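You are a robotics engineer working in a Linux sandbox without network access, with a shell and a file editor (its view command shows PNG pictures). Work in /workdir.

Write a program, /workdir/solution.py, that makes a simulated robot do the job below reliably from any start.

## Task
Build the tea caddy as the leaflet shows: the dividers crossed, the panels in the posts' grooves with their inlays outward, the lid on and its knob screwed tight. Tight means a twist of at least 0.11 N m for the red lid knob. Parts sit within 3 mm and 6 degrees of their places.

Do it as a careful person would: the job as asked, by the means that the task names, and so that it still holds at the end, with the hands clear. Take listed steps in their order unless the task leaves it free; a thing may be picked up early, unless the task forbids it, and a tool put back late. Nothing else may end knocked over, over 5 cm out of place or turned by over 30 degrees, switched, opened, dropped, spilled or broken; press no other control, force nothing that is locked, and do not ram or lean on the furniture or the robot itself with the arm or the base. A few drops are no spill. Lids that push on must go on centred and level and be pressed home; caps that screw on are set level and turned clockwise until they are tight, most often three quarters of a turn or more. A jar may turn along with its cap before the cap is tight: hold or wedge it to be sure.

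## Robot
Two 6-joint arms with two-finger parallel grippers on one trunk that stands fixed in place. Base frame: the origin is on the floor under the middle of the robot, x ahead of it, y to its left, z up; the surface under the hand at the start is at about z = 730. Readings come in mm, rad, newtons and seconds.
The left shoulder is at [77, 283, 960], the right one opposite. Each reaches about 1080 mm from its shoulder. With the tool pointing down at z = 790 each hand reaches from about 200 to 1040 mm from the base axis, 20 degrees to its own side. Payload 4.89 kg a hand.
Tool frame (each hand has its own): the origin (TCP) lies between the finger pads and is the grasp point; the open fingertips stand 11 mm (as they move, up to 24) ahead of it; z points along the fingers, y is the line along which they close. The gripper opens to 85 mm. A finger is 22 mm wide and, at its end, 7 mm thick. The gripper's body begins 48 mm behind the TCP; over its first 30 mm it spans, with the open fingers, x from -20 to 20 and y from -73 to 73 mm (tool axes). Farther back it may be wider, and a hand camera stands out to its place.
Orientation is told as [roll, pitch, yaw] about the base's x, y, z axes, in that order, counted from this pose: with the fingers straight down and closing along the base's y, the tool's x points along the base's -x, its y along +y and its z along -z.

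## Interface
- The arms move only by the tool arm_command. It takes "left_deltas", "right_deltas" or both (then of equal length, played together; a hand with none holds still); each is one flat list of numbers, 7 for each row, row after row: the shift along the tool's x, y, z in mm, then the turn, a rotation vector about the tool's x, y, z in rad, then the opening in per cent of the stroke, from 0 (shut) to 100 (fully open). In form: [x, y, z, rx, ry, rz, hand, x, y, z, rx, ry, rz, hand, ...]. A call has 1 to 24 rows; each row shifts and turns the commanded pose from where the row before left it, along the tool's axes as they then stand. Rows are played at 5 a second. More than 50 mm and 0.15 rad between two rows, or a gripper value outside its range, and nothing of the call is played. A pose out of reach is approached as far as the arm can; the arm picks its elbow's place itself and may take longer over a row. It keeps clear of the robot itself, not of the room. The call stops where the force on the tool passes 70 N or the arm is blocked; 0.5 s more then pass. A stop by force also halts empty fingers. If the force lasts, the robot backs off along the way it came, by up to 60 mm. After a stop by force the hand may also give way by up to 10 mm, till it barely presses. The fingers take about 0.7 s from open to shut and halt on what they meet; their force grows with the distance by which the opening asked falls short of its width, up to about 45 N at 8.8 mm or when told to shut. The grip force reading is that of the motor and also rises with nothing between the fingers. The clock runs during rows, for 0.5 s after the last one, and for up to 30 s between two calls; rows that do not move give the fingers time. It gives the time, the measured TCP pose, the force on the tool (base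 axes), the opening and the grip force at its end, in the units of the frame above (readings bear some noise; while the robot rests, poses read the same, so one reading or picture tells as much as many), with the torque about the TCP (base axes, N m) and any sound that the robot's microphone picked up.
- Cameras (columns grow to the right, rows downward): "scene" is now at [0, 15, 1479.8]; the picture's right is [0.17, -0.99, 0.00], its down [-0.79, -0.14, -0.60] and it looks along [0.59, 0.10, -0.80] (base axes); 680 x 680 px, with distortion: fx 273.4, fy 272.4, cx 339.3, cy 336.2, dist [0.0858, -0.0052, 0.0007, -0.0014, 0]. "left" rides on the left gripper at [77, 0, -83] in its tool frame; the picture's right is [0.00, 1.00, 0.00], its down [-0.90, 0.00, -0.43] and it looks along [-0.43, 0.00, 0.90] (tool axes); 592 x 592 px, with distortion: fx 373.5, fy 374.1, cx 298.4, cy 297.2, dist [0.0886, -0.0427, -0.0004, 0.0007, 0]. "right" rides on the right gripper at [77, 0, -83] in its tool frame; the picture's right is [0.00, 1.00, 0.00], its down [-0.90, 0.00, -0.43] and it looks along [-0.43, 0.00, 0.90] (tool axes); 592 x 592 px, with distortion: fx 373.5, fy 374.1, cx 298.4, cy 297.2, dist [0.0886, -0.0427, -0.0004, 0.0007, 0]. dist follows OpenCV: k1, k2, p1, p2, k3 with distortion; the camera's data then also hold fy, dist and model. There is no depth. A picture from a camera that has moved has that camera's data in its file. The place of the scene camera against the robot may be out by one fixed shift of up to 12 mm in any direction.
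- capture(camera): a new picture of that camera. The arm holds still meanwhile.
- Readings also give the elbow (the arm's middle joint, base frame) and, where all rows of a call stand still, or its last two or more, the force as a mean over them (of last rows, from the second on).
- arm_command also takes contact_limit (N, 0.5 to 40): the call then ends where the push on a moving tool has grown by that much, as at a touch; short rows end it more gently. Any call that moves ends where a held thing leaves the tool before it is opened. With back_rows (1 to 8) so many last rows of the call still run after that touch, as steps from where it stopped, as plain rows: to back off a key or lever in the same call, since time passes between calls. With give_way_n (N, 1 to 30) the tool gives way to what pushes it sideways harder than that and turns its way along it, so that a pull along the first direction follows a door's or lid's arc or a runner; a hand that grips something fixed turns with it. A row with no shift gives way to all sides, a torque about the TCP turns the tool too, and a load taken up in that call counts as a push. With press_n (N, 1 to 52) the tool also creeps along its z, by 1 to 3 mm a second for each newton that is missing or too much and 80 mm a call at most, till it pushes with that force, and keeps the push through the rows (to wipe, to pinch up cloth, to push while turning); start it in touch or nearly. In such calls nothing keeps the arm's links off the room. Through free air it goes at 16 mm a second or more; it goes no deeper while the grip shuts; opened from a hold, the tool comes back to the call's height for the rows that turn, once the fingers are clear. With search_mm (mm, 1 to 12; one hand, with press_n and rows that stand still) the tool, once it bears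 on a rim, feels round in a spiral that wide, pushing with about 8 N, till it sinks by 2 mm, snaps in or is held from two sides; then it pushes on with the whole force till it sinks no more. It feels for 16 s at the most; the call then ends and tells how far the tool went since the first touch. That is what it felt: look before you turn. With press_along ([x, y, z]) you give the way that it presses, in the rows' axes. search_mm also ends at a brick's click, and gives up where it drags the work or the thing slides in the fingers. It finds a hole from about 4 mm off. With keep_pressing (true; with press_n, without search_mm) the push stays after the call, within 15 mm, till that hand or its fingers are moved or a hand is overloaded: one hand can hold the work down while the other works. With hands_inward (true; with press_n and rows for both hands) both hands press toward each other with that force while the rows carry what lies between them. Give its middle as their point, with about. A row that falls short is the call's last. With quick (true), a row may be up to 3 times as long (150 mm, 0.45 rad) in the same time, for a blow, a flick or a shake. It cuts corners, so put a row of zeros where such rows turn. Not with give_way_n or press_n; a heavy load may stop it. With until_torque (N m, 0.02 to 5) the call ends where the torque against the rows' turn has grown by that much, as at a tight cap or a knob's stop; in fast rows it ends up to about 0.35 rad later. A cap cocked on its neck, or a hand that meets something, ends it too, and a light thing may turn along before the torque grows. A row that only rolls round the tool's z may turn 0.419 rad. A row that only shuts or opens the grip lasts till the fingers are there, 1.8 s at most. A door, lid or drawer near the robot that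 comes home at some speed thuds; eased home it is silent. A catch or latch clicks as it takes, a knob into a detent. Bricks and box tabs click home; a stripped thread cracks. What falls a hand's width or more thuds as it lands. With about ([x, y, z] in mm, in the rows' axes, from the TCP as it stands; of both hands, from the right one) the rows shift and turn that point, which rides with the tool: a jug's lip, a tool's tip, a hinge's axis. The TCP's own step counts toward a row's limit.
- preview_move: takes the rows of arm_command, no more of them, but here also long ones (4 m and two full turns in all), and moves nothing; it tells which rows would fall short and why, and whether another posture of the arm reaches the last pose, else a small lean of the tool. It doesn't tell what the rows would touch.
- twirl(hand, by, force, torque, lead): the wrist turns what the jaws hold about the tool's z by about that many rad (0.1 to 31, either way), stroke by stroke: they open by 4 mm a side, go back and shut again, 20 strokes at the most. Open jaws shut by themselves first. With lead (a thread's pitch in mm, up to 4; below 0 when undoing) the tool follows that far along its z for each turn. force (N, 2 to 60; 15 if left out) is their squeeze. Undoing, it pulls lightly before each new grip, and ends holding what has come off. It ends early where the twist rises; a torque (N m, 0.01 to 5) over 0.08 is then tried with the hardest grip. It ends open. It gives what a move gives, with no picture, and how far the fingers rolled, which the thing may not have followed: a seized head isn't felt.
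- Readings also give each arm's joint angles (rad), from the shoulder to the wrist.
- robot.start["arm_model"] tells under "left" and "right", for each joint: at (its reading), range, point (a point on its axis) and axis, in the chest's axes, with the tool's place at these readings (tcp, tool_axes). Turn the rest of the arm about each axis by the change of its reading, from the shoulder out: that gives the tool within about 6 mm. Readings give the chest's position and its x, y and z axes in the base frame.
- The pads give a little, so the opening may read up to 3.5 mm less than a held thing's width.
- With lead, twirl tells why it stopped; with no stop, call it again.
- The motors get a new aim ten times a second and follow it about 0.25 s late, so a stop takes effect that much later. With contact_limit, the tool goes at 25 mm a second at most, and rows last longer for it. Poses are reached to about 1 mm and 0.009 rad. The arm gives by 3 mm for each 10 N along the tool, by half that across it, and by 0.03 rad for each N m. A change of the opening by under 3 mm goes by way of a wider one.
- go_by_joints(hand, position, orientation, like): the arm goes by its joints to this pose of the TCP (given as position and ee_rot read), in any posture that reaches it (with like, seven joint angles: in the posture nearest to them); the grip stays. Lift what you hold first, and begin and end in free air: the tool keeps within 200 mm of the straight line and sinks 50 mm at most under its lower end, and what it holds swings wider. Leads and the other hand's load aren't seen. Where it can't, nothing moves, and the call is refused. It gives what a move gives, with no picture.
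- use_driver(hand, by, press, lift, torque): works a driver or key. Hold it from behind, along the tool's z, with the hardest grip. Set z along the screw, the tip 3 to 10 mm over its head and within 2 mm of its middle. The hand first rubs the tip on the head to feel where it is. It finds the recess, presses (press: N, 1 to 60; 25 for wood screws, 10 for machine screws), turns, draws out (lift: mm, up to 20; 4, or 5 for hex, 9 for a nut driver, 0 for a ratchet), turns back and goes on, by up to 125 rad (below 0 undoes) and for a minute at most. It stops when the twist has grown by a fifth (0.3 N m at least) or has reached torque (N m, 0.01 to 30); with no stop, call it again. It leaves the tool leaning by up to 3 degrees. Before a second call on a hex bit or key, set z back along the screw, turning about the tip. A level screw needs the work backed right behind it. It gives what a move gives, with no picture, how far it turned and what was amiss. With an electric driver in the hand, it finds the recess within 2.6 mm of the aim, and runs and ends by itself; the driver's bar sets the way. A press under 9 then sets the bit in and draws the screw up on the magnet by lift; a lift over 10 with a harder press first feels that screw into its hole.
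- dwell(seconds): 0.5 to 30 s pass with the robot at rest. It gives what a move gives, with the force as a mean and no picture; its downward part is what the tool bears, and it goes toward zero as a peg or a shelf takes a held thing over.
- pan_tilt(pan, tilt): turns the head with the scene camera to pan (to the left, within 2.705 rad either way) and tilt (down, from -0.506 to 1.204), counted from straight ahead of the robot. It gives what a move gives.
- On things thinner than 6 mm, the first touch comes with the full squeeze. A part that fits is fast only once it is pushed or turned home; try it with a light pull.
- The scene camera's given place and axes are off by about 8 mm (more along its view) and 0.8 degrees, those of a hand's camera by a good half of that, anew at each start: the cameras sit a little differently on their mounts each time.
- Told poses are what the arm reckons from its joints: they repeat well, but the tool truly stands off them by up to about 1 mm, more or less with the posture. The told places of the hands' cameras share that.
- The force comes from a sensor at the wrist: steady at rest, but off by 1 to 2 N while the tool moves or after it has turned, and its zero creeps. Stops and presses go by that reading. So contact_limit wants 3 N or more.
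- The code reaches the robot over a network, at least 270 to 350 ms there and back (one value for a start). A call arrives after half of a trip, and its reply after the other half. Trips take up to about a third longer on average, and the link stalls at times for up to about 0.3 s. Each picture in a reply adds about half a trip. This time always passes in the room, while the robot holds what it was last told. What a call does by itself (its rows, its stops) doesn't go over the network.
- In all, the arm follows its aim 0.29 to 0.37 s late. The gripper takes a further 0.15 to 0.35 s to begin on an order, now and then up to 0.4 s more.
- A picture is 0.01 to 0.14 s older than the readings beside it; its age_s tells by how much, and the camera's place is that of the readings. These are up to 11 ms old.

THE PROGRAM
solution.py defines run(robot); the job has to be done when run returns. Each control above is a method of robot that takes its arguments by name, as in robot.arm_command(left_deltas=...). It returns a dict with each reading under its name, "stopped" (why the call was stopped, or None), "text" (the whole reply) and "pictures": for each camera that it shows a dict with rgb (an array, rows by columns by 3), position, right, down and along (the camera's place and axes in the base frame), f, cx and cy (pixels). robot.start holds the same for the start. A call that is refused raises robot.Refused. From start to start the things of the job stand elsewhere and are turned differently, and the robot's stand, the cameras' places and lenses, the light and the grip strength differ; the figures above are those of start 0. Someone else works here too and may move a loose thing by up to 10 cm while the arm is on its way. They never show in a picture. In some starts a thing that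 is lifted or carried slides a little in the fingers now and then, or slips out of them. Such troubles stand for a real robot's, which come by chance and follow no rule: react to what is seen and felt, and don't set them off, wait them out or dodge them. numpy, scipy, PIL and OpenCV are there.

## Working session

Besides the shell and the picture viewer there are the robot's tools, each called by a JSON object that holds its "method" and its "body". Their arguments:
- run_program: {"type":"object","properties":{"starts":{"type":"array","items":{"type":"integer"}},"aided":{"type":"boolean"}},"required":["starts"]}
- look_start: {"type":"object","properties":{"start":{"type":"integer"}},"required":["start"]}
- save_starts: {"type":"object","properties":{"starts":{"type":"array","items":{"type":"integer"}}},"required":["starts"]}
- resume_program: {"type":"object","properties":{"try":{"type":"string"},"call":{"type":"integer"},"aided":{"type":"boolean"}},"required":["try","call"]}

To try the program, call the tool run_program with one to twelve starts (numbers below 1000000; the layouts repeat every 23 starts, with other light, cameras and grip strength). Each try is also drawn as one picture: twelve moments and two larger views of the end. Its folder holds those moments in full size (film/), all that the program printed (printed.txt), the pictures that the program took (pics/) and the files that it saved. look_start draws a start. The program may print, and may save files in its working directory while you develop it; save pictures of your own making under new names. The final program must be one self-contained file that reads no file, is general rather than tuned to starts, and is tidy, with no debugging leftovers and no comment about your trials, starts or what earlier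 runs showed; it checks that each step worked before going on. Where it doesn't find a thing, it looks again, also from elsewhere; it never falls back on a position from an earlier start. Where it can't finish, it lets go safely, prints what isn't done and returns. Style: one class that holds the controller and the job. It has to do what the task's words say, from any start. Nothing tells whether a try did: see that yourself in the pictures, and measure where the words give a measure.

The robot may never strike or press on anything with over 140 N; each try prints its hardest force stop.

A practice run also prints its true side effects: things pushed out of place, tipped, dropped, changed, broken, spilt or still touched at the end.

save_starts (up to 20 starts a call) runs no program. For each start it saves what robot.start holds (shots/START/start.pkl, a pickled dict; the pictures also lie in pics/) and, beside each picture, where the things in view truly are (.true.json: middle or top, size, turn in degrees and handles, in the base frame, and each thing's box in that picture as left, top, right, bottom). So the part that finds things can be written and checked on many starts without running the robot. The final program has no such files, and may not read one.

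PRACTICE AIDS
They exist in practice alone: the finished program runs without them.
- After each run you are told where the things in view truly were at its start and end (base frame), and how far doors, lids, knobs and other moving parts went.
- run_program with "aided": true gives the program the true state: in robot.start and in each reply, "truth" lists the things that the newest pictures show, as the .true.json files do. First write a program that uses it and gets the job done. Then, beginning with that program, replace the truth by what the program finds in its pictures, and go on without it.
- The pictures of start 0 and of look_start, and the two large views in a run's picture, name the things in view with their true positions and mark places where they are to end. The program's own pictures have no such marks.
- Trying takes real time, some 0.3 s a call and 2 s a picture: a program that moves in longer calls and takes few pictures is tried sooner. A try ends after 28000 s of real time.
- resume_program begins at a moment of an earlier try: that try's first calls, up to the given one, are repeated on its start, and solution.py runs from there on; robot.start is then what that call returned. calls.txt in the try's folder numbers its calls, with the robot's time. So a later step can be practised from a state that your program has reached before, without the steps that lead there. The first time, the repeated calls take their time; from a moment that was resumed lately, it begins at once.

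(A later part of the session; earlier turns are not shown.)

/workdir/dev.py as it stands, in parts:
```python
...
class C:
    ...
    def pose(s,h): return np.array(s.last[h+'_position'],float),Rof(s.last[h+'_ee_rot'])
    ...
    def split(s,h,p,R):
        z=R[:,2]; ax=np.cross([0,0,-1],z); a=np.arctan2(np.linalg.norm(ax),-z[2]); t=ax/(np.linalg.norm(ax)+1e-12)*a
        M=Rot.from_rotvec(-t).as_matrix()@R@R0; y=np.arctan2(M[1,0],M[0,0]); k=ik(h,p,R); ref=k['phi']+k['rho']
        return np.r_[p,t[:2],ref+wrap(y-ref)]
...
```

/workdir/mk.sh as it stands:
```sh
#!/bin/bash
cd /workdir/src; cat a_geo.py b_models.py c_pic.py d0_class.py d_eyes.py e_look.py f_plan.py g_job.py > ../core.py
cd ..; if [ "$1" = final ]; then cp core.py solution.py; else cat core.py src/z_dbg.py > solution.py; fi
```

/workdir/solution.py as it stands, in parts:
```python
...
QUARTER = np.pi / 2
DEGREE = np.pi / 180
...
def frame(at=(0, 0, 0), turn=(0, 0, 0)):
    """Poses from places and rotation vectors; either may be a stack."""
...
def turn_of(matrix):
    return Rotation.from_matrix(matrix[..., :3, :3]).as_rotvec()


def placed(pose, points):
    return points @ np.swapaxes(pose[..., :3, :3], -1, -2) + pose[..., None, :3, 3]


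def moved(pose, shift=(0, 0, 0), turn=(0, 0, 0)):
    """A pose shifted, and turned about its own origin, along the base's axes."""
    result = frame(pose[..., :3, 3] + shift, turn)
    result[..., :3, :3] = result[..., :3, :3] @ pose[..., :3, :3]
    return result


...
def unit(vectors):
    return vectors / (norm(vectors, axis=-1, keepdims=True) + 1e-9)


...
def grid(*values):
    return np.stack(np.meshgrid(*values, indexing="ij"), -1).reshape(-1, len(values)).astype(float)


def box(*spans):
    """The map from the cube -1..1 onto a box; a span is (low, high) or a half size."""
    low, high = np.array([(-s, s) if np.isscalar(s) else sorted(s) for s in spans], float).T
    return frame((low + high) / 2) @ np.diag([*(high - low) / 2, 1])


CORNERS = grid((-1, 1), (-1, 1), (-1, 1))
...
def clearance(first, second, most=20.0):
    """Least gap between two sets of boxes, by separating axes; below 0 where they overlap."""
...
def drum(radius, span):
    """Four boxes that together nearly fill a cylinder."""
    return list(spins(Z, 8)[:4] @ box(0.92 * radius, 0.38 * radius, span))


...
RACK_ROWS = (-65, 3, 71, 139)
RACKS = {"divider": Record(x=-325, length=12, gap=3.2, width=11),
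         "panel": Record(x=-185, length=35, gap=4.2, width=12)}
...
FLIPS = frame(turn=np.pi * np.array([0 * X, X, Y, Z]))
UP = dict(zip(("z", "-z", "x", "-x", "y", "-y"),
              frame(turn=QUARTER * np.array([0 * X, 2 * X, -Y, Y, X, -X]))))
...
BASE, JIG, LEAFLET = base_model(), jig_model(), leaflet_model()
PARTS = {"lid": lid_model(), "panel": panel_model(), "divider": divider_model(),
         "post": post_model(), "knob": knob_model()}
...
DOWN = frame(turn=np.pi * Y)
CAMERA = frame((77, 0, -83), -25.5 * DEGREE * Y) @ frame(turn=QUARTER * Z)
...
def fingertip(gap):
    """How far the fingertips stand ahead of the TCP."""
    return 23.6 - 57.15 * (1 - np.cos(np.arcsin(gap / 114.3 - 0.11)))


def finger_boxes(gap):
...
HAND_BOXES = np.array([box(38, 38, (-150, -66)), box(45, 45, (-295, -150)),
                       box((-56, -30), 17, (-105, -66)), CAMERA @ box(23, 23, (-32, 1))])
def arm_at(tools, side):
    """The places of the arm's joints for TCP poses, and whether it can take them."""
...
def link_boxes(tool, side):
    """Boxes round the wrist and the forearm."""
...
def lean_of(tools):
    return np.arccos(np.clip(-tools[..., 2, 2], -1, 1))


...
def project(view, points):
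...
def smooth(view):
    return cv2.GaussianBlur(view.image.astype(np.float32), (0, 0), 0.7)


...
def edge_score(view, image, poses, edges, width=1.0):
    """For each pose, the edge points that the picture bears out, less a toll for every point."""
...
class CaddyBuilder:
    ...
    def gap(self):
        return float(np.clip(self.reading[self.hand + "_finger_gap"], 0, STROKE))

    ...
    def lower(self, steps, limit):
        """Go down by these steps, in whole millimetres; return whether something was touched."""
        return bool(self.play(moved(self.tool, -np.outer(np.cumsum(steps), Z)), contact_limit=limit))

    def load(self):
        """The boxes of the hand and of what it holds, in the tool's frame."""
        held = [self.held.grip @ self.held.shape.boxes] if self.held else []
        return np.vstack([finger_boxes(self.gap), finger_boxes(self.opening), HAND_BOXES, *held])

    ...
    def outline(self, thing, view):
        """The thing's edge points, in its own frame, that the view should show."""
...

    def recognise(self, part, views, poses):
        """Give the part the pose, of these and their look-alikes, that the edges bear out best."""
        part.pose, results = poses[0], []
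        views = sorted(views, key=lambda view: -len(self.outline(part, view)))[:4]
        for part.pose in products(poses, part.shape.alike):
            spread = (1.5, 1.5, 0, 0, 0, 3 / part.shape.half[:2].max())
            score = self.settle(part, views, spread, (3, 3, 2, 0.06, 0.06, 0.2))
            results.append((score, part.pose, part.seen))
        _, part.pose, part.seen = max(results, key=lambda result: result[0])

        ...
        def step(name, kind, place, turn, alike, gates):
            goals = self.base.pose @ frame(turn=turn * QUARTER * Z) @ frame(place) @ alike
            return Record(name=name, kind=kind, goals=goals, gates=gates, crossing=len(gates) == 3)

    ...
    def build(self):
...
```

```bash
cd /workdir; cat > src/z_dbg.py <<'E'


# ---------------------------------------------------------------- development only
import pickle as _pk, time as _time, traceback as _tb
cv2.setNumThreads(1)
np.set_printoptions(precision=2, suppress=True, linewidth=220)
_LOG = [None]
def L(*a):
    print(*a, file=_LOG[0], flush=True)
class _Rec:
    def __init__(s, robot, keep=True):
        s._r, s.start, s.Refused, s.n, s.t = robot, robot.start, robot.Refused, 0, 0
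        s._f = open('calls.pkl', 'wb') if keep else None
        if keep: _pk.dump(robot.start, s._f)
    def __getattr__(s, name):
        def call(**k):
            r = getattr(s._r, name)(**k); s.n += 1; s.t = r.get('time', s.t); s.truth = r.get('truth')
            if s._f: _pk.dump((name, k, r), s._f); s._f.flush()
            extra = [l for l in r.get('text', '').split('\n') if l and not l.startswith(('left', 'right', 'time', 'chest', 'head', 'stopped', 'truth', 'pic'))]
            if name != 'capture' and (extra or name == 'twirl'): L('      #%d %s' % (s.n, name), r.get('stopped'), extra[:4])
            return r
        return call
class Dbg(CaddyBuilder):
    def rel(s, T, G=None):
        D = inv(s.base.pose if G is None else G) @ T
        return '%s %s' % (D[:3, 3].round(2), (turn_of(D) / DEGREE).round(2))
    def tag(s): return '#%d t%.0f cpu%.0f' % (s.robot.n, s.robot.t, _time.process_time())
    def play(s, poses, **o):
        try: r = super().play(poses, **o)
        finally:
            rd = s.reading
            if 'contact_limit' in o or rd['stopped']:
                L('     ', s.tag(), 'play', len(poses), o, 'F', rd[s.hand + '_force'], 'gap', s.gap, (rd['stopped'] or '')[:70], 'held ' + s.rel(s.held.pose, s.G) if s.held and hasattr(s, 'G') else 'tool ' + s.rel(s.tool, poses[-1]))
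        return r
    def look(s, by_base=False):
        v = super().look(by_base); v.n = s.robot.n
        if by_base: L('     ', s.tag(), 'sway', v.sway * [1, 1, 1, 1e3, 1e3, 1e3])
        return v
    def tr(s, part):
        T = [t for t in getattr(s.robot, 'truth', None) or [] if part.kind in t['name'] and ('knob' in t['name']) == (part.kind == 'knob')]
        if not T or part.pose is None: return ''
        t = min(T, key=lambda t: norm(part.pose[:3, 3] - t['centre']))
        return 'TRUTH d %s yaw %s tilt %s' % ((part.pose[:3, 3] - t['centre']).round(1), t['yaw'], t['tilt'])
    def fit(s, thing, views, *a, **k):
        r = super().fit(thing, views, *a, **k); s.sc = r; return r
    def track(s, part, view, *a):
        b = part.pose; super().track(part, view, *a); n = len(s.outline(part, view))
        L('    ', s.tag(), 'track', part.kind, s.rel(part.pose, b), 'seen', part.seen, 'n', n, 'q %.2f' % (edge_score(view, smooth(view), part.pose[None], s.outline(part, view))[0] / max(n, 1)), s.tr(part))
        s.snap(part, [view], b)
    def snap(s, part, views, before=None):
        if s.robot._f:
            with open('fits.pkl', 'ab') as f:
                _pk.dump([(v.n, part.kind, project(v, placed(part.pose, s.outline(part, v)[:, :3])).astype(np.float32), project(v, placed(s.base.pose, s.outline(s.base, v)[:, :3])).astype(np.float32)) for v in views], f)
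    def recognise(s, part, views, poses):
        super().recognise(part, views, poses)
        L('    ', s.tag(), 'recognise', part.kind, len(poses), s.rel(part.pose), 'up', part.pose[2, :3], 'seen', part.seen, s.tr(part))
        if len(views) < 4: s.snap(part, views)
    def calibrate(s, views):
        super().calibrate(views); L(s.tag(), 'calib', s.base.pose[:3, 3], turn_of(s.base.pose) / DEGREE, s.mount * [1, 1, 1, 1e3, 1e3, 1e3], 'sway', np.abs([v.sway for v in views]).max(0) * [1, 1, 1, 1e3, 1e3, 1e3])
    def take_stock(s, views):
        super().take_stock(views); L(s.tag(), 'stock: missing', [p.kind for p in s.parts if p.pose is None], 'leaflet', (inv(s.base.pose) @ s.leaflet.pose)[:2, 3])
    def pick(s, m):
        t = m.part.pose @ m.grasp; g = m.target @ m.grasp
        L('  ', s.tag(), 'pick', m.part.kind, s.rel(m.part.pose), 'final' if m.final else 'REST ' + s.rel(m.target), 'w', m.width, 'tcp', m.grasp[:3, 3].round(), 'lean %.0f>%.0f roll %.0f>%.0f reach %.0f>%.0f' % (lean_of(t) / DEGREE, lean_of(g) / DEGREE, arm_at(t, s.side).roll / DEGREE, arm_at(g, s.side).roll / DEGREE, arm_at(t, s.side).reach, arm_at(g, s.side).reach))
        super().pick(m); L('     ', s.tag(), 'gap', s.gap)
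    def set_down(s, goal, *a):
        s.G = goal; super().set_down(goal, *a); L('    ', s.tag(), 'down', s.rel(s.held.pose, goal))
    def align(s, goal, h, tries=3):
        n = s.robot.n; super().align(goal, h, tries)
        low = np.array([[0, 0, -np.sign(goal[2, 2]) * s.held.shape.half[2]]])
        L('     ', s.tag(), 'align', s.robot.n - n, s.rel(s.held.pose, s.G), 'foot', placed(inv(s.G) @ s.held.pose, low)[0, :2], 'aim', (inv(s.G) @ goal)[:2, 3])
    def check(s, part, goal):
        try: super().check(part, goal)
        finally: L('    ', s.tag(), 'check', s.rel(part.pose, goal), part.seen)
    def install(s, step):
        L(s.tag(), '==', step.name); super().install(step)
    def recover(s):
        L('  ', s.tag(), 'MISHAP', _tb.format_exc().strip().split('\n')[-1]); super().recover()
def run(robot, keep=True, log='log.txt'):
    _LOG[0] = open(log, 'w')
    b = Dbg(_Rec(robot, keep))
    try: b.build()
    except Exception:
        L(_tb.format_exc()); print(_tb.format_exc()[-300:])
    L(b.tag(), 'END')
    return b
E
cat > mock.py <<'E'
import sys,json,pickle,time
from solution import *
import solution as S
NAME=dict(lid='veneered',panel='inlaid',divider='slotted',post='grooved',knob='red lid')
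COL=dict(table=(190,160,120),board=(125,130,122),dark=(100,76,63),green=(68,100,72),orange=(170,105,65),pale=(215,195,160),red=(160,55,42),paper=(200,192,182),black=(30,30,30),wood=(200,160,110))
class Refused(Exception): pass
class Mock:
    Refused=Refused
    def __init__(s,n,drop=None):
        s.st=pickle.load(open(f'/workdir/shots/{n}/start.pkl','rb')); s.start=s.st; s.rng=np.random.default_rng(n); s.drop=drop or {}; s.np=0
        T={}
        for c in('scene','left','right'):
            for t in json.load(open(f'/workdir/shots/{n}/pics/000_{c}.true.json'))['things']: T[(t['name'],tuple(t['centre']))]=t
        T=list(T.values()); b=[t for t in T if t['name']=='caddy base'][0]; s.B=frame([*b['centre'][:2],755],b['yaw']*DEGREE*Z)
        l=[t for t in T if 'leaflet' in t['name']]; s.Lf=frame([*l[0]['centre'][:2],730],l[0]['yaw']*DEGREE*Z)@frame((0,-96,0)) if l else s.B@frame((0,290,-25))
        s.parts=[]
        for k in('divider','panel'):
            for i,y in enumerate(RACK_ROWS): s.parts.append(Record(kind=k,pose=s.B@frame((RACKS[k].x,y,-16+PARTS[k].half[2]))@FLIPS[int(k=='divider' and i>1)]))
        for t in T:
            for k in('lid','post','knob'):
                if t['name'].startswith(NAME[k]): s.parts.append(Record(kind=k,pose=frame(t['centre'],t['yaw']*DEGREE*Z)@frame(turn=round(t['tilt']/90)*QUARTER*X)))
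        s.H={h:frame(s.st[h+'_position'],Rotation.from_euler('xyz',s.st[h+'_ee_rot']).as_rotvec())@DOWN for h in('left','right')}
        s.gap=dict(left=85.,right=85.); s.held=None; s.t=0; s.mount=frame(s.rng.normal(size=3)*3,s.rng.normal(size=3)*.005); s.tw=0; s.minc=99
        sp=[(-80,-66.25),(-66.25,-53.75),(-53.75,53.75),(53.75,66.25),(66.25,80)]
        s.bb=s.B@np.array([box(a,b,(-16,-11 if i%2 and j%2 else 0)) for i,a in enumerate(sp) for j,b in enumerate(sp)]+list(BASE.boxes[1:]))
    def read(s,stopped=None):
        r=dict(time=s.t,stopped=stopped,text='')
        for h in s.H: r.update({h+'_position':s.H[h][:3,3].round(1).tolist(),h+'_ee_rot':Rotation.from_matrix((s.H[h]@DOWN)[:3,:3]).as_euler('xyz').round(3).tolist(),h+'_finger_gap':s.gap[h],h+'_force':[0,0,0],h+'_wrist_torque':[0,0,0]})
        return r
    def world(s,without=None):
        return np.vstack([s.B@JIG.boxes,s.bb,s.Lf@frame(turn=-27*DEGREE*X)@box(210,(0,2),(0,297))[None]]+[p.pose@PARTS[p.kind].boxes[:7 if not(p.kind=='lid' and s.held and s.held.kind=='knob') else 6 ] if p.kind=='lid' else p.pose@PARTS[p.kind].boxes for p in s.parts if p is not without and not(p.kind=='knob' and s.tw>=3)])
    def arm_command(s,contact_limit=None,**k):
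        (key,rows),=[(a,b) for a,b in k.items() if a.endswith('deltas')]; h=key[:-7]; rows=np.reshape(rows,(-1,7)); s.t+=.8
        assert len(rows)<=24 and norm(rows[:,:3],axis=1).max()<=50 and norm(rows[:,3:6],axis=1).max()<=.15 and 0<=rows[:,6].min() and rows[:,6].max()<=100,rows
        for r in rows:
            s.t+=.2; old=s.H[h]; new=old@frame(r[:3],r[3:6]); a=arm_at(new,1 if h=='left' else -1)
            if a.reach>815 or abs(a.roll)>172*DEGREE: S.L('MOCK out of reach',a.reach,a.roll)
            want=r[6]*.85
            if s.held and want>s.gap[h]: s.held=None
            if not s.held:
                if want<s.gap[h]:
                    for p in s.parts:
                        sw=(old@box(11,s.gap[h]/2,(fingertip(30)-37,fingertip(30)-.5)))[None]; bx=p.pose@PARTS[p.kind].boxes
                        hit=[b for b in bx if clearance(sw,b[None],2)<0]
                        if hit and want<3:
                            y=placed(inv(old)@np.array(hit),CORNERS)[...,1]; want=np.ptp(y); p.pose=moved(p.pose,-old[:3,1]*(y.max()+y.min())/2); s.held=p; s.G=inv(old)@p.pose; s.np+=1; s.nrow=0; break
                s.gap[h]=want
            W=s.world(s.held); n=int(norm(r[:3])/.5)+1 if contact_limit else 1
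            for i in range(1,n+1):
                H=old@frame(r[:3]*i/n,r[3:6]*i/n); own=np.vstack([H@finger_boxes(s.gap[h]),H@HAND_BOXES,link_boxes(H,1 if h=='left' else -1)])
                c=clearance(own,W,3); c2=clearance(H@s.G@PARTS[s.held.kind].boxes,W,3) if s.held else 9
                if s.held and s.held.kind=='knob':
                    lid=[p for p in s.parts if p.kind=='lid'][0]; d=(inv(lid.pose)@H@s.G)[:3,3]
                    if norm(d[:2])<10: c2=min(c2,d[2]-28.5)
                if contact_limit and min(c,c2)<-.6: return s.read('stopped: the force on the tool changed by as much as was asked')
                if not contact_limit and min(c,c2)<-1.5: S.L('MOCK collision hand %.1f held %.1f'%(c,c2)); s.minc=min(s.minc,c,c2)
                s.H[h]=H
                if s.held: s.held.pose=H@s.G
            if s.held:
                s.nrow+=1
                if s.np in s.drop and s.nrow==s.drop[s.np][0]:
                    up=UP[s.drop[s.np][1]]; p=s.held; s.held=None; s.gap[h]=0
                    for _ in range(999):
                        q=(inv(s.B)@p.pose)[:2,3]+s.rng.normal(size=2)*(20+_); lev=-16 if abs(q[0])<400 and -110<q[1]<190 else -25
                        P=s.B@frame([*q,lev+abs(up[2,:3])@PARTS[p.kind].half],s.rng.uniform(0,7)*Z)@up
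                        if clearance(P@PARTS[p.kind].boxes,s.world(p)[2:],9)>8 and clearance(P@PARTS[p.kind].boxes,s.world(p),3)>-.1 and q[1]>-150: break
                    p.pose=P; S.L('MOCK drop',p.kind,q); return s.read('stopped: left the tool')
        return s.read()
    def dwell(s,seconds): return s.read()
    def twirl(s,hand,**k):
        s.tw+=1; s.t+=35; kn=[p for p in s.parts if p.kind=='knob'][0]; kn.pose=moved(kn.pose,-1.2*Z); s.held=None; s.gap[hand]=44.5
        if s.tw==3:
            for p in s.parts:
                if p.kind=='lid': p.pose=moved(p.pose,turn=-.17*Z)
        return s.read('the twist at the wrist rose to the torque asked for' if s.tw>=3 else None)
    def capture(s,camera):
        p=dict(s.st['pictures'][camera]); told=s.H[camera]@CAMERA; C=told@s.mount; s.t+=.5
        p.update(position=told[:3,3],right=told[:3,0],down=told[:3,1],along=told[:3,2])
        v=Record(pose=C,lens=Record(f=p['f'],fy=p['fy'],cx=p['cx'],cy=p['cy'],dist=p['dist']))
        if not hasattr(s,'rays'):
            u=grid(range(592),range(592))[:,::-1]; q=cv2.undistortPoints(u[:,None].copy(),np.array([[p['f'],0,p['cx']],[0,p['fy'],p['cy']],[0,0,1]]),np.array(p['dist']))[:,0]
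            s.rays=np.c_[q,np.ones(len(q))].reshape(592,592,3).astype(np.float32)
        img=np.zeros((592,592,3),np.float32)+(70,48,38); dep=np.full((592,592),1e9,np.float32)
        J=s.B@JIG.boxes; items=[(J[0]@box(1.01,1.02,1),'table',None),(J[1],'board',None)]+[(b,'wood',None) for b in J[2:]]+[(b,'dark',None) for b in s.bb[:25]]+[(b,'green',None) for b in s.bb[25:]]
        items+=[(s.Lf@frame(turn=-27*DEGREE*X)@box(210,(0,2),(0,297)),'paper',None)]+[(b,'black',None) for b in s.H[camera]@finger_boxes(s.gap[camera])]
        for q in s.parts:
            bx=PARTS[q.kind].boxes
            if q.kind=='knob':
                pr=np.unique(np.c_[PARTS['knob'].curved[:,2].round(),norm(PARTS['knob'].curved[:,:2],axis=1).round(1)],axis=0); bx=[b for z in range(-15,15,2) for b in drum(pr[abs(pr[:,0]-z-1)<.6,1].mean()*1.03,(z,z+2))]
            items+=[(q.pose@b,dict(lid='dark',panel='pale',divider='orange',post='dark',knob='red')[q.kind],q) for b in bx]
        for b,col,q in items:
            P=placed(b,grid(*[(-1,0,1)]*3)); z=(P-C[:3,3])@C[:3,2]
            if z.max()<1: continue
            u=project(v,P); lo,hi=(np.clip(u.min(0)-3,0,592).astype(int),np.clip(u.max(0)+4,0,592).astype(int)) if z.min()>20 else((0,0),(592,592))
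            if hi[0]<=lo[0] or hi[1]<=lo[1]: continue
            sl=np.s_[lo[1]:hi[1],lo[0]:hi[0]]; M=(inv(b)@C).astype(np.float32); d=s.rays[sl]@M[:3,:3].T+1e-12; a=(-1-M[:3,3])/d; c=(1-M[:3,3])/d
            tn=np.minimum(a,c); tf=np.maximum(a,c); t0=np.maximum(np.maximum(tn[...,0],tn[...,1]),tn[...,2]); ok=(np.minimum(np.minimum(tf[...,0],tf[...,1]),tf[...,2])>t0)&(t0>0)&(t0<dep[sl])
            ax=tn[ok].argmax(-1); nrm=unit(b[:3,:3].T)[ax]*-np.sign(d[ok][np.arange(len(ax)),ax])[:,None]; cc=np.tile(np.float32(COL[col]),(len(ax),1))
            if q is not None:
                l=placed(inv(q.pose)@C,s.rays[sl][ok]*t0[ok][:,None])
                if q.kind=='panel': cc[(l[:,1]<-3.4)&(abs(l[:,0])/32.3+abs(l[:,2])/17<1)]=COL['red']
                if q.kind=='lid': top=(abs(l[:,2]+2)<.1)&(abs(l[:,:2]).max(1)<60); cc[top]=np.where((abs(l[top,0])>abs(l[top,1]))[:,None],COL['pale'],COL['orange'])
                if q.kind=='knob': nrm=unit((l-(0,0,3))@q.pose[:3,:3].T)
            img[sl][ok]=cc*(.72+nrm@np.array([.1,.06,.28]))[:,None]; dep[sl][ok]=t0[ok]
        p['rgb']=np.clip(cv2.GaussianBlur(img,(0,0),.7)+s.rng.normal(size=img.shape)*1.5,0,255).astype(np.uint8); s.last=p['rgb']
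        return dict(pictures={camera:p})
if __name__=='__main__':
    for a in sys.argv[1:]:
        n,*d=a.split(','); m=Mock(int(n),{int(x.split(':')[0]):(int(x.split(':')[1]),x.split(':')[2]) for x in d}); t=time.time()
        b=S.run(m,False,f'/tmp/mock{n}.txt'); print(a,'sim %.0f s, %d calls, cpu %.0f, picks %d, minc %.1f'%(m.t,b.robot.n,time.time()-t,m.np,m.minc),sum(p.step is not None for p in b.parts),flush=True)
        cv2.imwrite('/workdir/m3.png',m.last[::-1,::-1,::-1])
E
./mk.sh; export OMP_NUM_THREADS=1 OPENBLAS_NUM_THREADS=1; timeout 500 python3 mock.py 4; cut -c1-220 /tmp/mock4.txt | head -90
```

```text
a lower divider: the divider does not go in
r().set_down(goal, *a); L('    ', s.tag(), 'down', s.rel(s.held.pose, goal))
                ~~~~~~~~~~~~~~~~^^^^^^^^^^
  File "/workdir/solution.py", line 1185, in set_down
    raise Mishap(f"the {part.kind} met something on the way down")
solution.Mishap: the divider met something on the way down

4 sim 117 s, 90 calls, cpu 21, picks 1, minc 99.0 0
#13 t21 cpu2 calib [739.01 194.   755.14] [  -0.     -0.   -135.04] [-1.92 -0.68  5.61  2.8  -8.35  0.73] sway [0.04 0.07 0.05 0.11 0.05 0.12]
#31 t44 cpu4 calib [739.11 194.01 755.22] [  -0.     -0.   -134.98] [-2.   -0.47  5.51  3.35 -7.75 -0.21] sway [0.22 0.18 0.16 0.63 1.26 0.64]
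     #31 t44 cpu5 recognise lid 1 [233.85 170.16   0.74] [  -0.08   -0.01 -177.  ] up [0. 0. 1.] seen True 
     #31 t44 cpu6 recognise panel 2 [-184.52  138.5    12.01] [-0.06  0.08  0.12] up [-0. -0.  1.] seen True 
     #31 t44 cpu7 recognise panel 2 [-184.65   70.84   11.91] [-0.01  0.04 -0.  ] up [-0. -0.  1.] seen True 
     #31 t44 cpu8 recognise panel 2 [-184.64    2.91   11.98] [-0.11  0.1   0.11] up [-0. -0.  1.] seen True 
     #31 t44 cpu9 recognise panel 2 [-184.64  -64.88   11.9 ] [-0.04  0.12  0.02] up [-0. -0.  1.] seen True 
     #31 t44 cpu10 recognise divider 2 [-324.44    2.97    3.94] [  -0.08   -0.23 -179.99] up [0. 0. 1.] seen True 
     #31 t44 cpu11 recognise divider 2 [-324.26  138.55    3.9 ] [179.44   0.16  -0.15] up [-0.    0.01 -1.  ] seen True 
     #31 t44 cpu12 recognise divider 2 [-324.21   70.68    3.99] [179.54   0.12  -0.23] up [-0.    0.01 -1.  ] seen True 
     #31 t44 cpu13 recognise divider 2 [-324.39  -65.03    3.93] [-0.39  0.08  0.02] up [-0.   -0.01  1.  ] seen True 
     #31 t44 cpu14 recognise post 1 [  7.38 175.72  16.75] [  0.07   0.42 110.07] up [-0.    0.01  1.  ] seen True 
     #31 t44 cpu15 recognise post 1 [  -2.15 -152.98    7.67] [ 0.12 -0.03 70.93] up [0. 0. 1.] seen True 
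     #31 t44 cpu17 recognise post 1 [331.43  24.28  16.94] [-0.05 -0.03 60.32] up [-0. -0.  1.] seen True 
     #31 t44 cpu18 recognise post 1 [347.08 -37.68  16.74] [ -0.65   0.7  169.06] up [-0.01  0.01  1.  ] seen True 
     #31 t44 cpu18 recognise knob 3 [425.32  -1.64 -10.07] [ 1.04 -0.32 89.89] up [0.02 0.01 1.  ] seen True 
#31 t44 cpu18 stock: missing [] leaflet [ 63.37 285.59]
#31 t44 cpu18 == a lower divider
   #31 t44 cpu18 pick divider [-324.39  -65.03    3.93] [-0.39  0.08  0.02] final w 5.0 tcp [ 0.  0. 26.] lean 0>0 roll 33>54 reach 757>626
     #33 t50 cpu19 track divider [-0.52 -0.04  0.1 ] [-0.   -0.24 -0.04] seen True n 126 q 0.42 
      #35 t55 cpu19 play 10 {'contact_limit': 7} F [0, 0, 0] gap 19.0  tool [ 0. -0.  0.] [-0. -0.  0.]
      #36 t56 cpu19 gap 5.140938173594256
      #39 t60 cpu19 sway [-0.02 -0.08  0.01 -0.3  -0.24 -0.1 ]
     #39 t60 cpu19 track divider [2.18 0.11 2.02] [-0.01 -0.89 -0.07] seen True n 124 q 0.47 
      #40 t61 cpu19 align 1 [-0.07 -0.28 74.01] [ 0.34 -0.54 -0.06] foot [ 0.12 -0.17] aim [-0.  0.]
      #41 t65 cpu19 play 13 {'contact_limit': 7} F [0, 0, 0] gap 5.140938173594256  held [ 0.   -0.36 11.01] [ 0.34 -0.54 -0.06]
      #42 t65 cpu20 sway [-0.2   0.08 -0.09  0.17  0.72  0.28]
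     #42 t65 cpu20 track divider [1.53 0.04 1.49] [ 0.01 -0.74 -0.02] seen True n 124 q 0.46 
      #43 t66 cpu20 align 1 [0.12 0.24 7.56] [-0.38  0.14 -0.06] foot [0.07 0.11] aim [-0.  0.]
      #44 t68 cpu20 play 10 {'contact_limit': 4} F [0, 0, 0] gap 5.140938173594256 stopped: the force on the tool changed by as much as was asked held [0.12 0.24 4.96] [-0.38  0.14 -0.06]
      #46 t69 cpu20 sway [-0.24  0.04 -0.06 -0.12  0.97  0.15]
     #46 t69 cpu20 track divider [1.11 0.01 1.08] [ 0.01 -0.53  0.03] seen True n 122 q 0.46 
      #47 t70 cpu20 align 1 [-0.18  0.53  7.95] [ 0.29 -0.39 -0.05] foot [-0.05  0.63] aim [0.  0.5]
      #48 t72 cpu20 play 9 {'contact_limit': 4} F [0, 0, 0] gap 5.140938173594256 stopped: the force on the tool changed by as much as was asked held [-0.26  0.6   5.95] [ 0.29 -0.39 -0.05]
      #50 t74 cpu20 align 1 [ 0.26 -0.44  7.9 ] [-0.4   0.3  -0.02] foot [ 0.15 -0.58] aim [ 0.  -0.5]
      #51 t75 cpu20 play 9 {'contact_limit': 4} F [0, 0, 0] gap 5.140938173594256 stopped: the force on the tool changed by as much as was asked held [ 0.19 -0.37  6.5 ] [-0.4   0.3  -0.02]
      #53 t77 cpu20 align 1 [ 0.52 -0.18  7.55] [ 0.29 -0.39 -0.05] foot [ 0.66 -0.08] aim [0.6 0. ]
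      #54 t78 cpu20 play 10 {'contact_limit': 4} F [0, 0, 0] gap 5.140938173594256 stopped: the force on the tool changed by as much as was asked held [ 0.45 -0.11  6.05] [ 0.29 -0.39 -0.05]
      #56 t79 cpu20 sway [-0.15  0.01 -0.09 -0.37  0.47  0.11]
     #56 t79 cpu20 track divider [0.91 0.01 0.87] [ 0.   -0.41  0.03] seen True n 122 q 0.46 
      #57 t80 cpu20 align 1 [-0.48 -0.19  7.9 ] [ 0.34  0.59 -0.01] foot [-0.68 -0.07] aim [-0.6  0. ]
      #58 t81 cpu20 play 10 {'contact_limit': 4} F [0, 0, 0] gap 5.140938173594256 stopped: the force on the tool changed by as much as was asked held [-0.48 -0.19  7.9 ] [ 0.34  0.59 -0.01]
      #60 t83 cpu20 align 1 [0.48 0.52 7.96] [ 0.34 -0.1  -0.01] foot [0.52 0.64] aim [0.6 0.6]
      #61 t84 cpu20 play 9 {'contact_limit': 4} F [0, 0, 0] gap 5.140938173594256 stopped: the force on the tool changed by as much as was asked held [0.48 0.52 7.66] [ 0.34 -0.1  -0.01]
      #63 t86 cpu20 align 1 [-0.48 -0.44  7.6 ] [-0.35  0.59  0.02] foot [-0.68 -0.56] aim [-0.6 -0.6]
      #64 t87 cpu20 play 10 {'contact_limit': 4} F [0, 0, 0] gap 5.140938173594256 stopped: the force on the tool changed by as much as was asked held [-0.48 -0.44  7.6 ] [-0.35  0.59  0.02]
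      #66 t88 cpu20 sway [-0.13 -0.01 -0.11 -0.43  0.39  0.14]
     #66 t88 cpu21 track divider [0.24 0.   0.25] [ 0.01 -0.14 -0.02] seen True n 122 q 0.46 
      #67 t90 cpu21 align 1 [ 0.61 -0.78  7.85] [ 0.68  0.15 -0.02] foot [ 0.56 -0.55] aim [ 0.6 -0.6]
      #68 t91 cpu21 play 9 {'contact_limit': 4} F [0, 0, 0] gap 5.140938173594256 stopped: the force on the tool changed by as much as was asked held [ 0.61 -0.78  7.85] [ 0.68  0.15 -0.02]
      #70 t93 cpu21 align 1 [-0.68  0.5   7.88] [ 0.33 -0.2  -0.06] foot [-0.61  0.62] aim [-0.6  0.6]
      #71 t94 cpu21 play 9 {'contact_limit': 4} F [0, 0, 0] gap 5.140938173594256 stopped: the force on the tool changed by as much as was asked held [-0.68  0.5   7.88] [ 0.33 -0.2  -0.06]
      #73 t96 cpu21 align 1 [-0.1   1.09  7.85] [-0.01  0.14 -0.05] foot [-0.15  1.08] aim [0.  1.2]
      #74 t97 cpu21 play 9 {'contact_limit': 4} F [0, 0, 0] gap 5.140938173594256 stopped: the force on the tool changed by as much as was asked held [-0.1   1.09  7.85] [-0.01  0.14 -0.05]
      #76 t98 cpu21 sway [-0.07  0.02 -0.09 -0.38  0.07 -0.11]
     #76 t98 cpu21 track divider [0.08 0.   0.07] [ 0.01 -0.04 -0.01] seen True n 122 q 0.46 
      #77 t99 cpu21 align 1 [-0.05 -1.52  7.93] [ 0.72  0.09 -0.01] foot [-0.08 -1.27] aim [-0.  -1.2]
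      #78 t100 cpu21 play 9 {'contact_limit': 4} F [0, 0, 0] gap 5.140938173594256 stopped: the force on the tool changed by as much as was asked held [-0.05 -1.52  7.93] [ 0.72  0.09 -0.01]
      #80 t102 cpu21 align 1 [ 1.37 -0.1   7.93] [ 0.72  0.09 -0.01] foot [1.34 0.15] aim [1.3 0. ]
      #81 t103 cpu21 play 9 {'contact_limit': 4} F [0, 0, 0] gap 5.140938173594256 stopped: the force on the tool changed by as much as was asked held [ 1.37 -0.1   7.93] [ 0.72  0.09 -0.01]
      #83 t105 cpu21 align 1 [-1.33 -0.23  7.95] [ 0.37 -0.25 -0.04] foot [-1.25 -0.1 ] aim [-1.3  0. ]
      #84 t106 cpu21 play 9 {'contact_limit': 4} F [0, 0, 0] gap 5.140938173594256 stopped: the force on the tool changed by as much as was asked held [-1.33 -0.23  7.95] [ 0.37 -0.25 -0.04]
      #86 t107 cpu21 sway [-0.15  0.05 -0.1  -0.11  0.43  0.07]
     #86 t107 cpu21 track divider [0.12 0.01 0.14] [ 0.   -0.09  0.04] seen True n 122 q 0.46 
   #86 t107 cpu21 MISHAP solution.Mishap: the divider does not go in
     #89 t112 cpu21 track divider [-0.08 -0.01 -0.09] [ 0.01  0.05 -0.02] seen True n 122 q 0.45 
      #89 t112 cpu21 align 0 [ 0.04 -0.09 88.79] [ 0.02  0.06 -0.03] foot [ 0.02 -0.08] aim [0. 0.]
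      #90 t117 cpu22 play 17 {'contact_limit': 7} F [0, 0, 0] gap 5.140938173594256 stopped: the force on the tool changed by as much as was asked held [ 0.04 -0.09  8.29] [ 0.02  0.06 -0.03]
Traceback (most recent call last):
  File "/workdir/solution.py", line 1321, in install
    self.set_down(move.target, step.gates, True, *extra)
    ~~~~~~~~~~~~~^^^^^^^^^^^^^^^^^^^^^^^^^^^^^^^^^^^^^^^
  File "/workdir/solution.py", line 1412, in set_down
    s.G = goal; super().set_down(goal, *a); L('    ', s.tag(), 'down', s.rel(s.held.pose, goal))
                ~~~~~~~~~~~~~~~~^^^^^^^^^^
  File "/workdir/solution.py", line 1190, in set_down
    self.enter(first if below else goal, gate, below + 2.5 if below else -3, by_base)
    ~~~~~~~~~~^^^^^^^^^^^^^^^^^^^^^^^^^^^^^^^^^^^^^^^^^^^^^^^^^^^^^^^^^^^^^^^^^^^^^^^
  File "/workdir/solution.py", line 1168, in enter
    raise Mishap(f"the {self.held.kind} does not go in")
solution.Mishap: the divider does not go in

During handling of the above exception, another exception occurred:

Traceback (most recent call last):
  File "/workdir/solution.py", line 1427, in run
    try: b.build()
         ~~~~~~~^^
  File "/workdir/solution.py", line 1340, in build
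    self.install(step)
```

```bash
cd /workdir; ls; wc -l src/*; cat mk.sh; ls runs | tail -20
```

```text
cal008.pkl
cal1.npy
cal2.npy
colours.pkl
core.py
dev.py
exp.py
lib.py
m.py
m1.png
m2.png
m3.png
mk.sh
mock.py
mont.py
pics
runs
shots
solution.py
src
start0
t1.py
t2.py
t3.py
t4.py
t5.py
tab.py
vis.py
  113 src/a_geo.py
  282 src/b_models.py
  107 src/c_pic.py
  124 src/d0_class.py
  226 src/d_eyes.py
  120 src/e_look.py
  113 src/f_plan.py
  260 src/g_job.py
   86 src/z_dbg.py
 1431 total
#!/bin/bash
cd /workdir/src; cat a_geo.py b_models.py c_pic.py d0_class.py d_eyes.py e_look.py f_plan.py g_job.py > ../core.py
cd ..; if [ "$1" = final ]; then cp core.py solution.py; else cat core.py src/z_dbg.py > solution.py; fi
005_start1
006_start1
007_start1
008_start0
009_start4
010_start0
010_start1
010_start4
011_start0
011_start1
011_start10
011_start11
011_start13
011_start14
011_start15
011_start2
011_start21
011_start3
011_start6
011_start7
```

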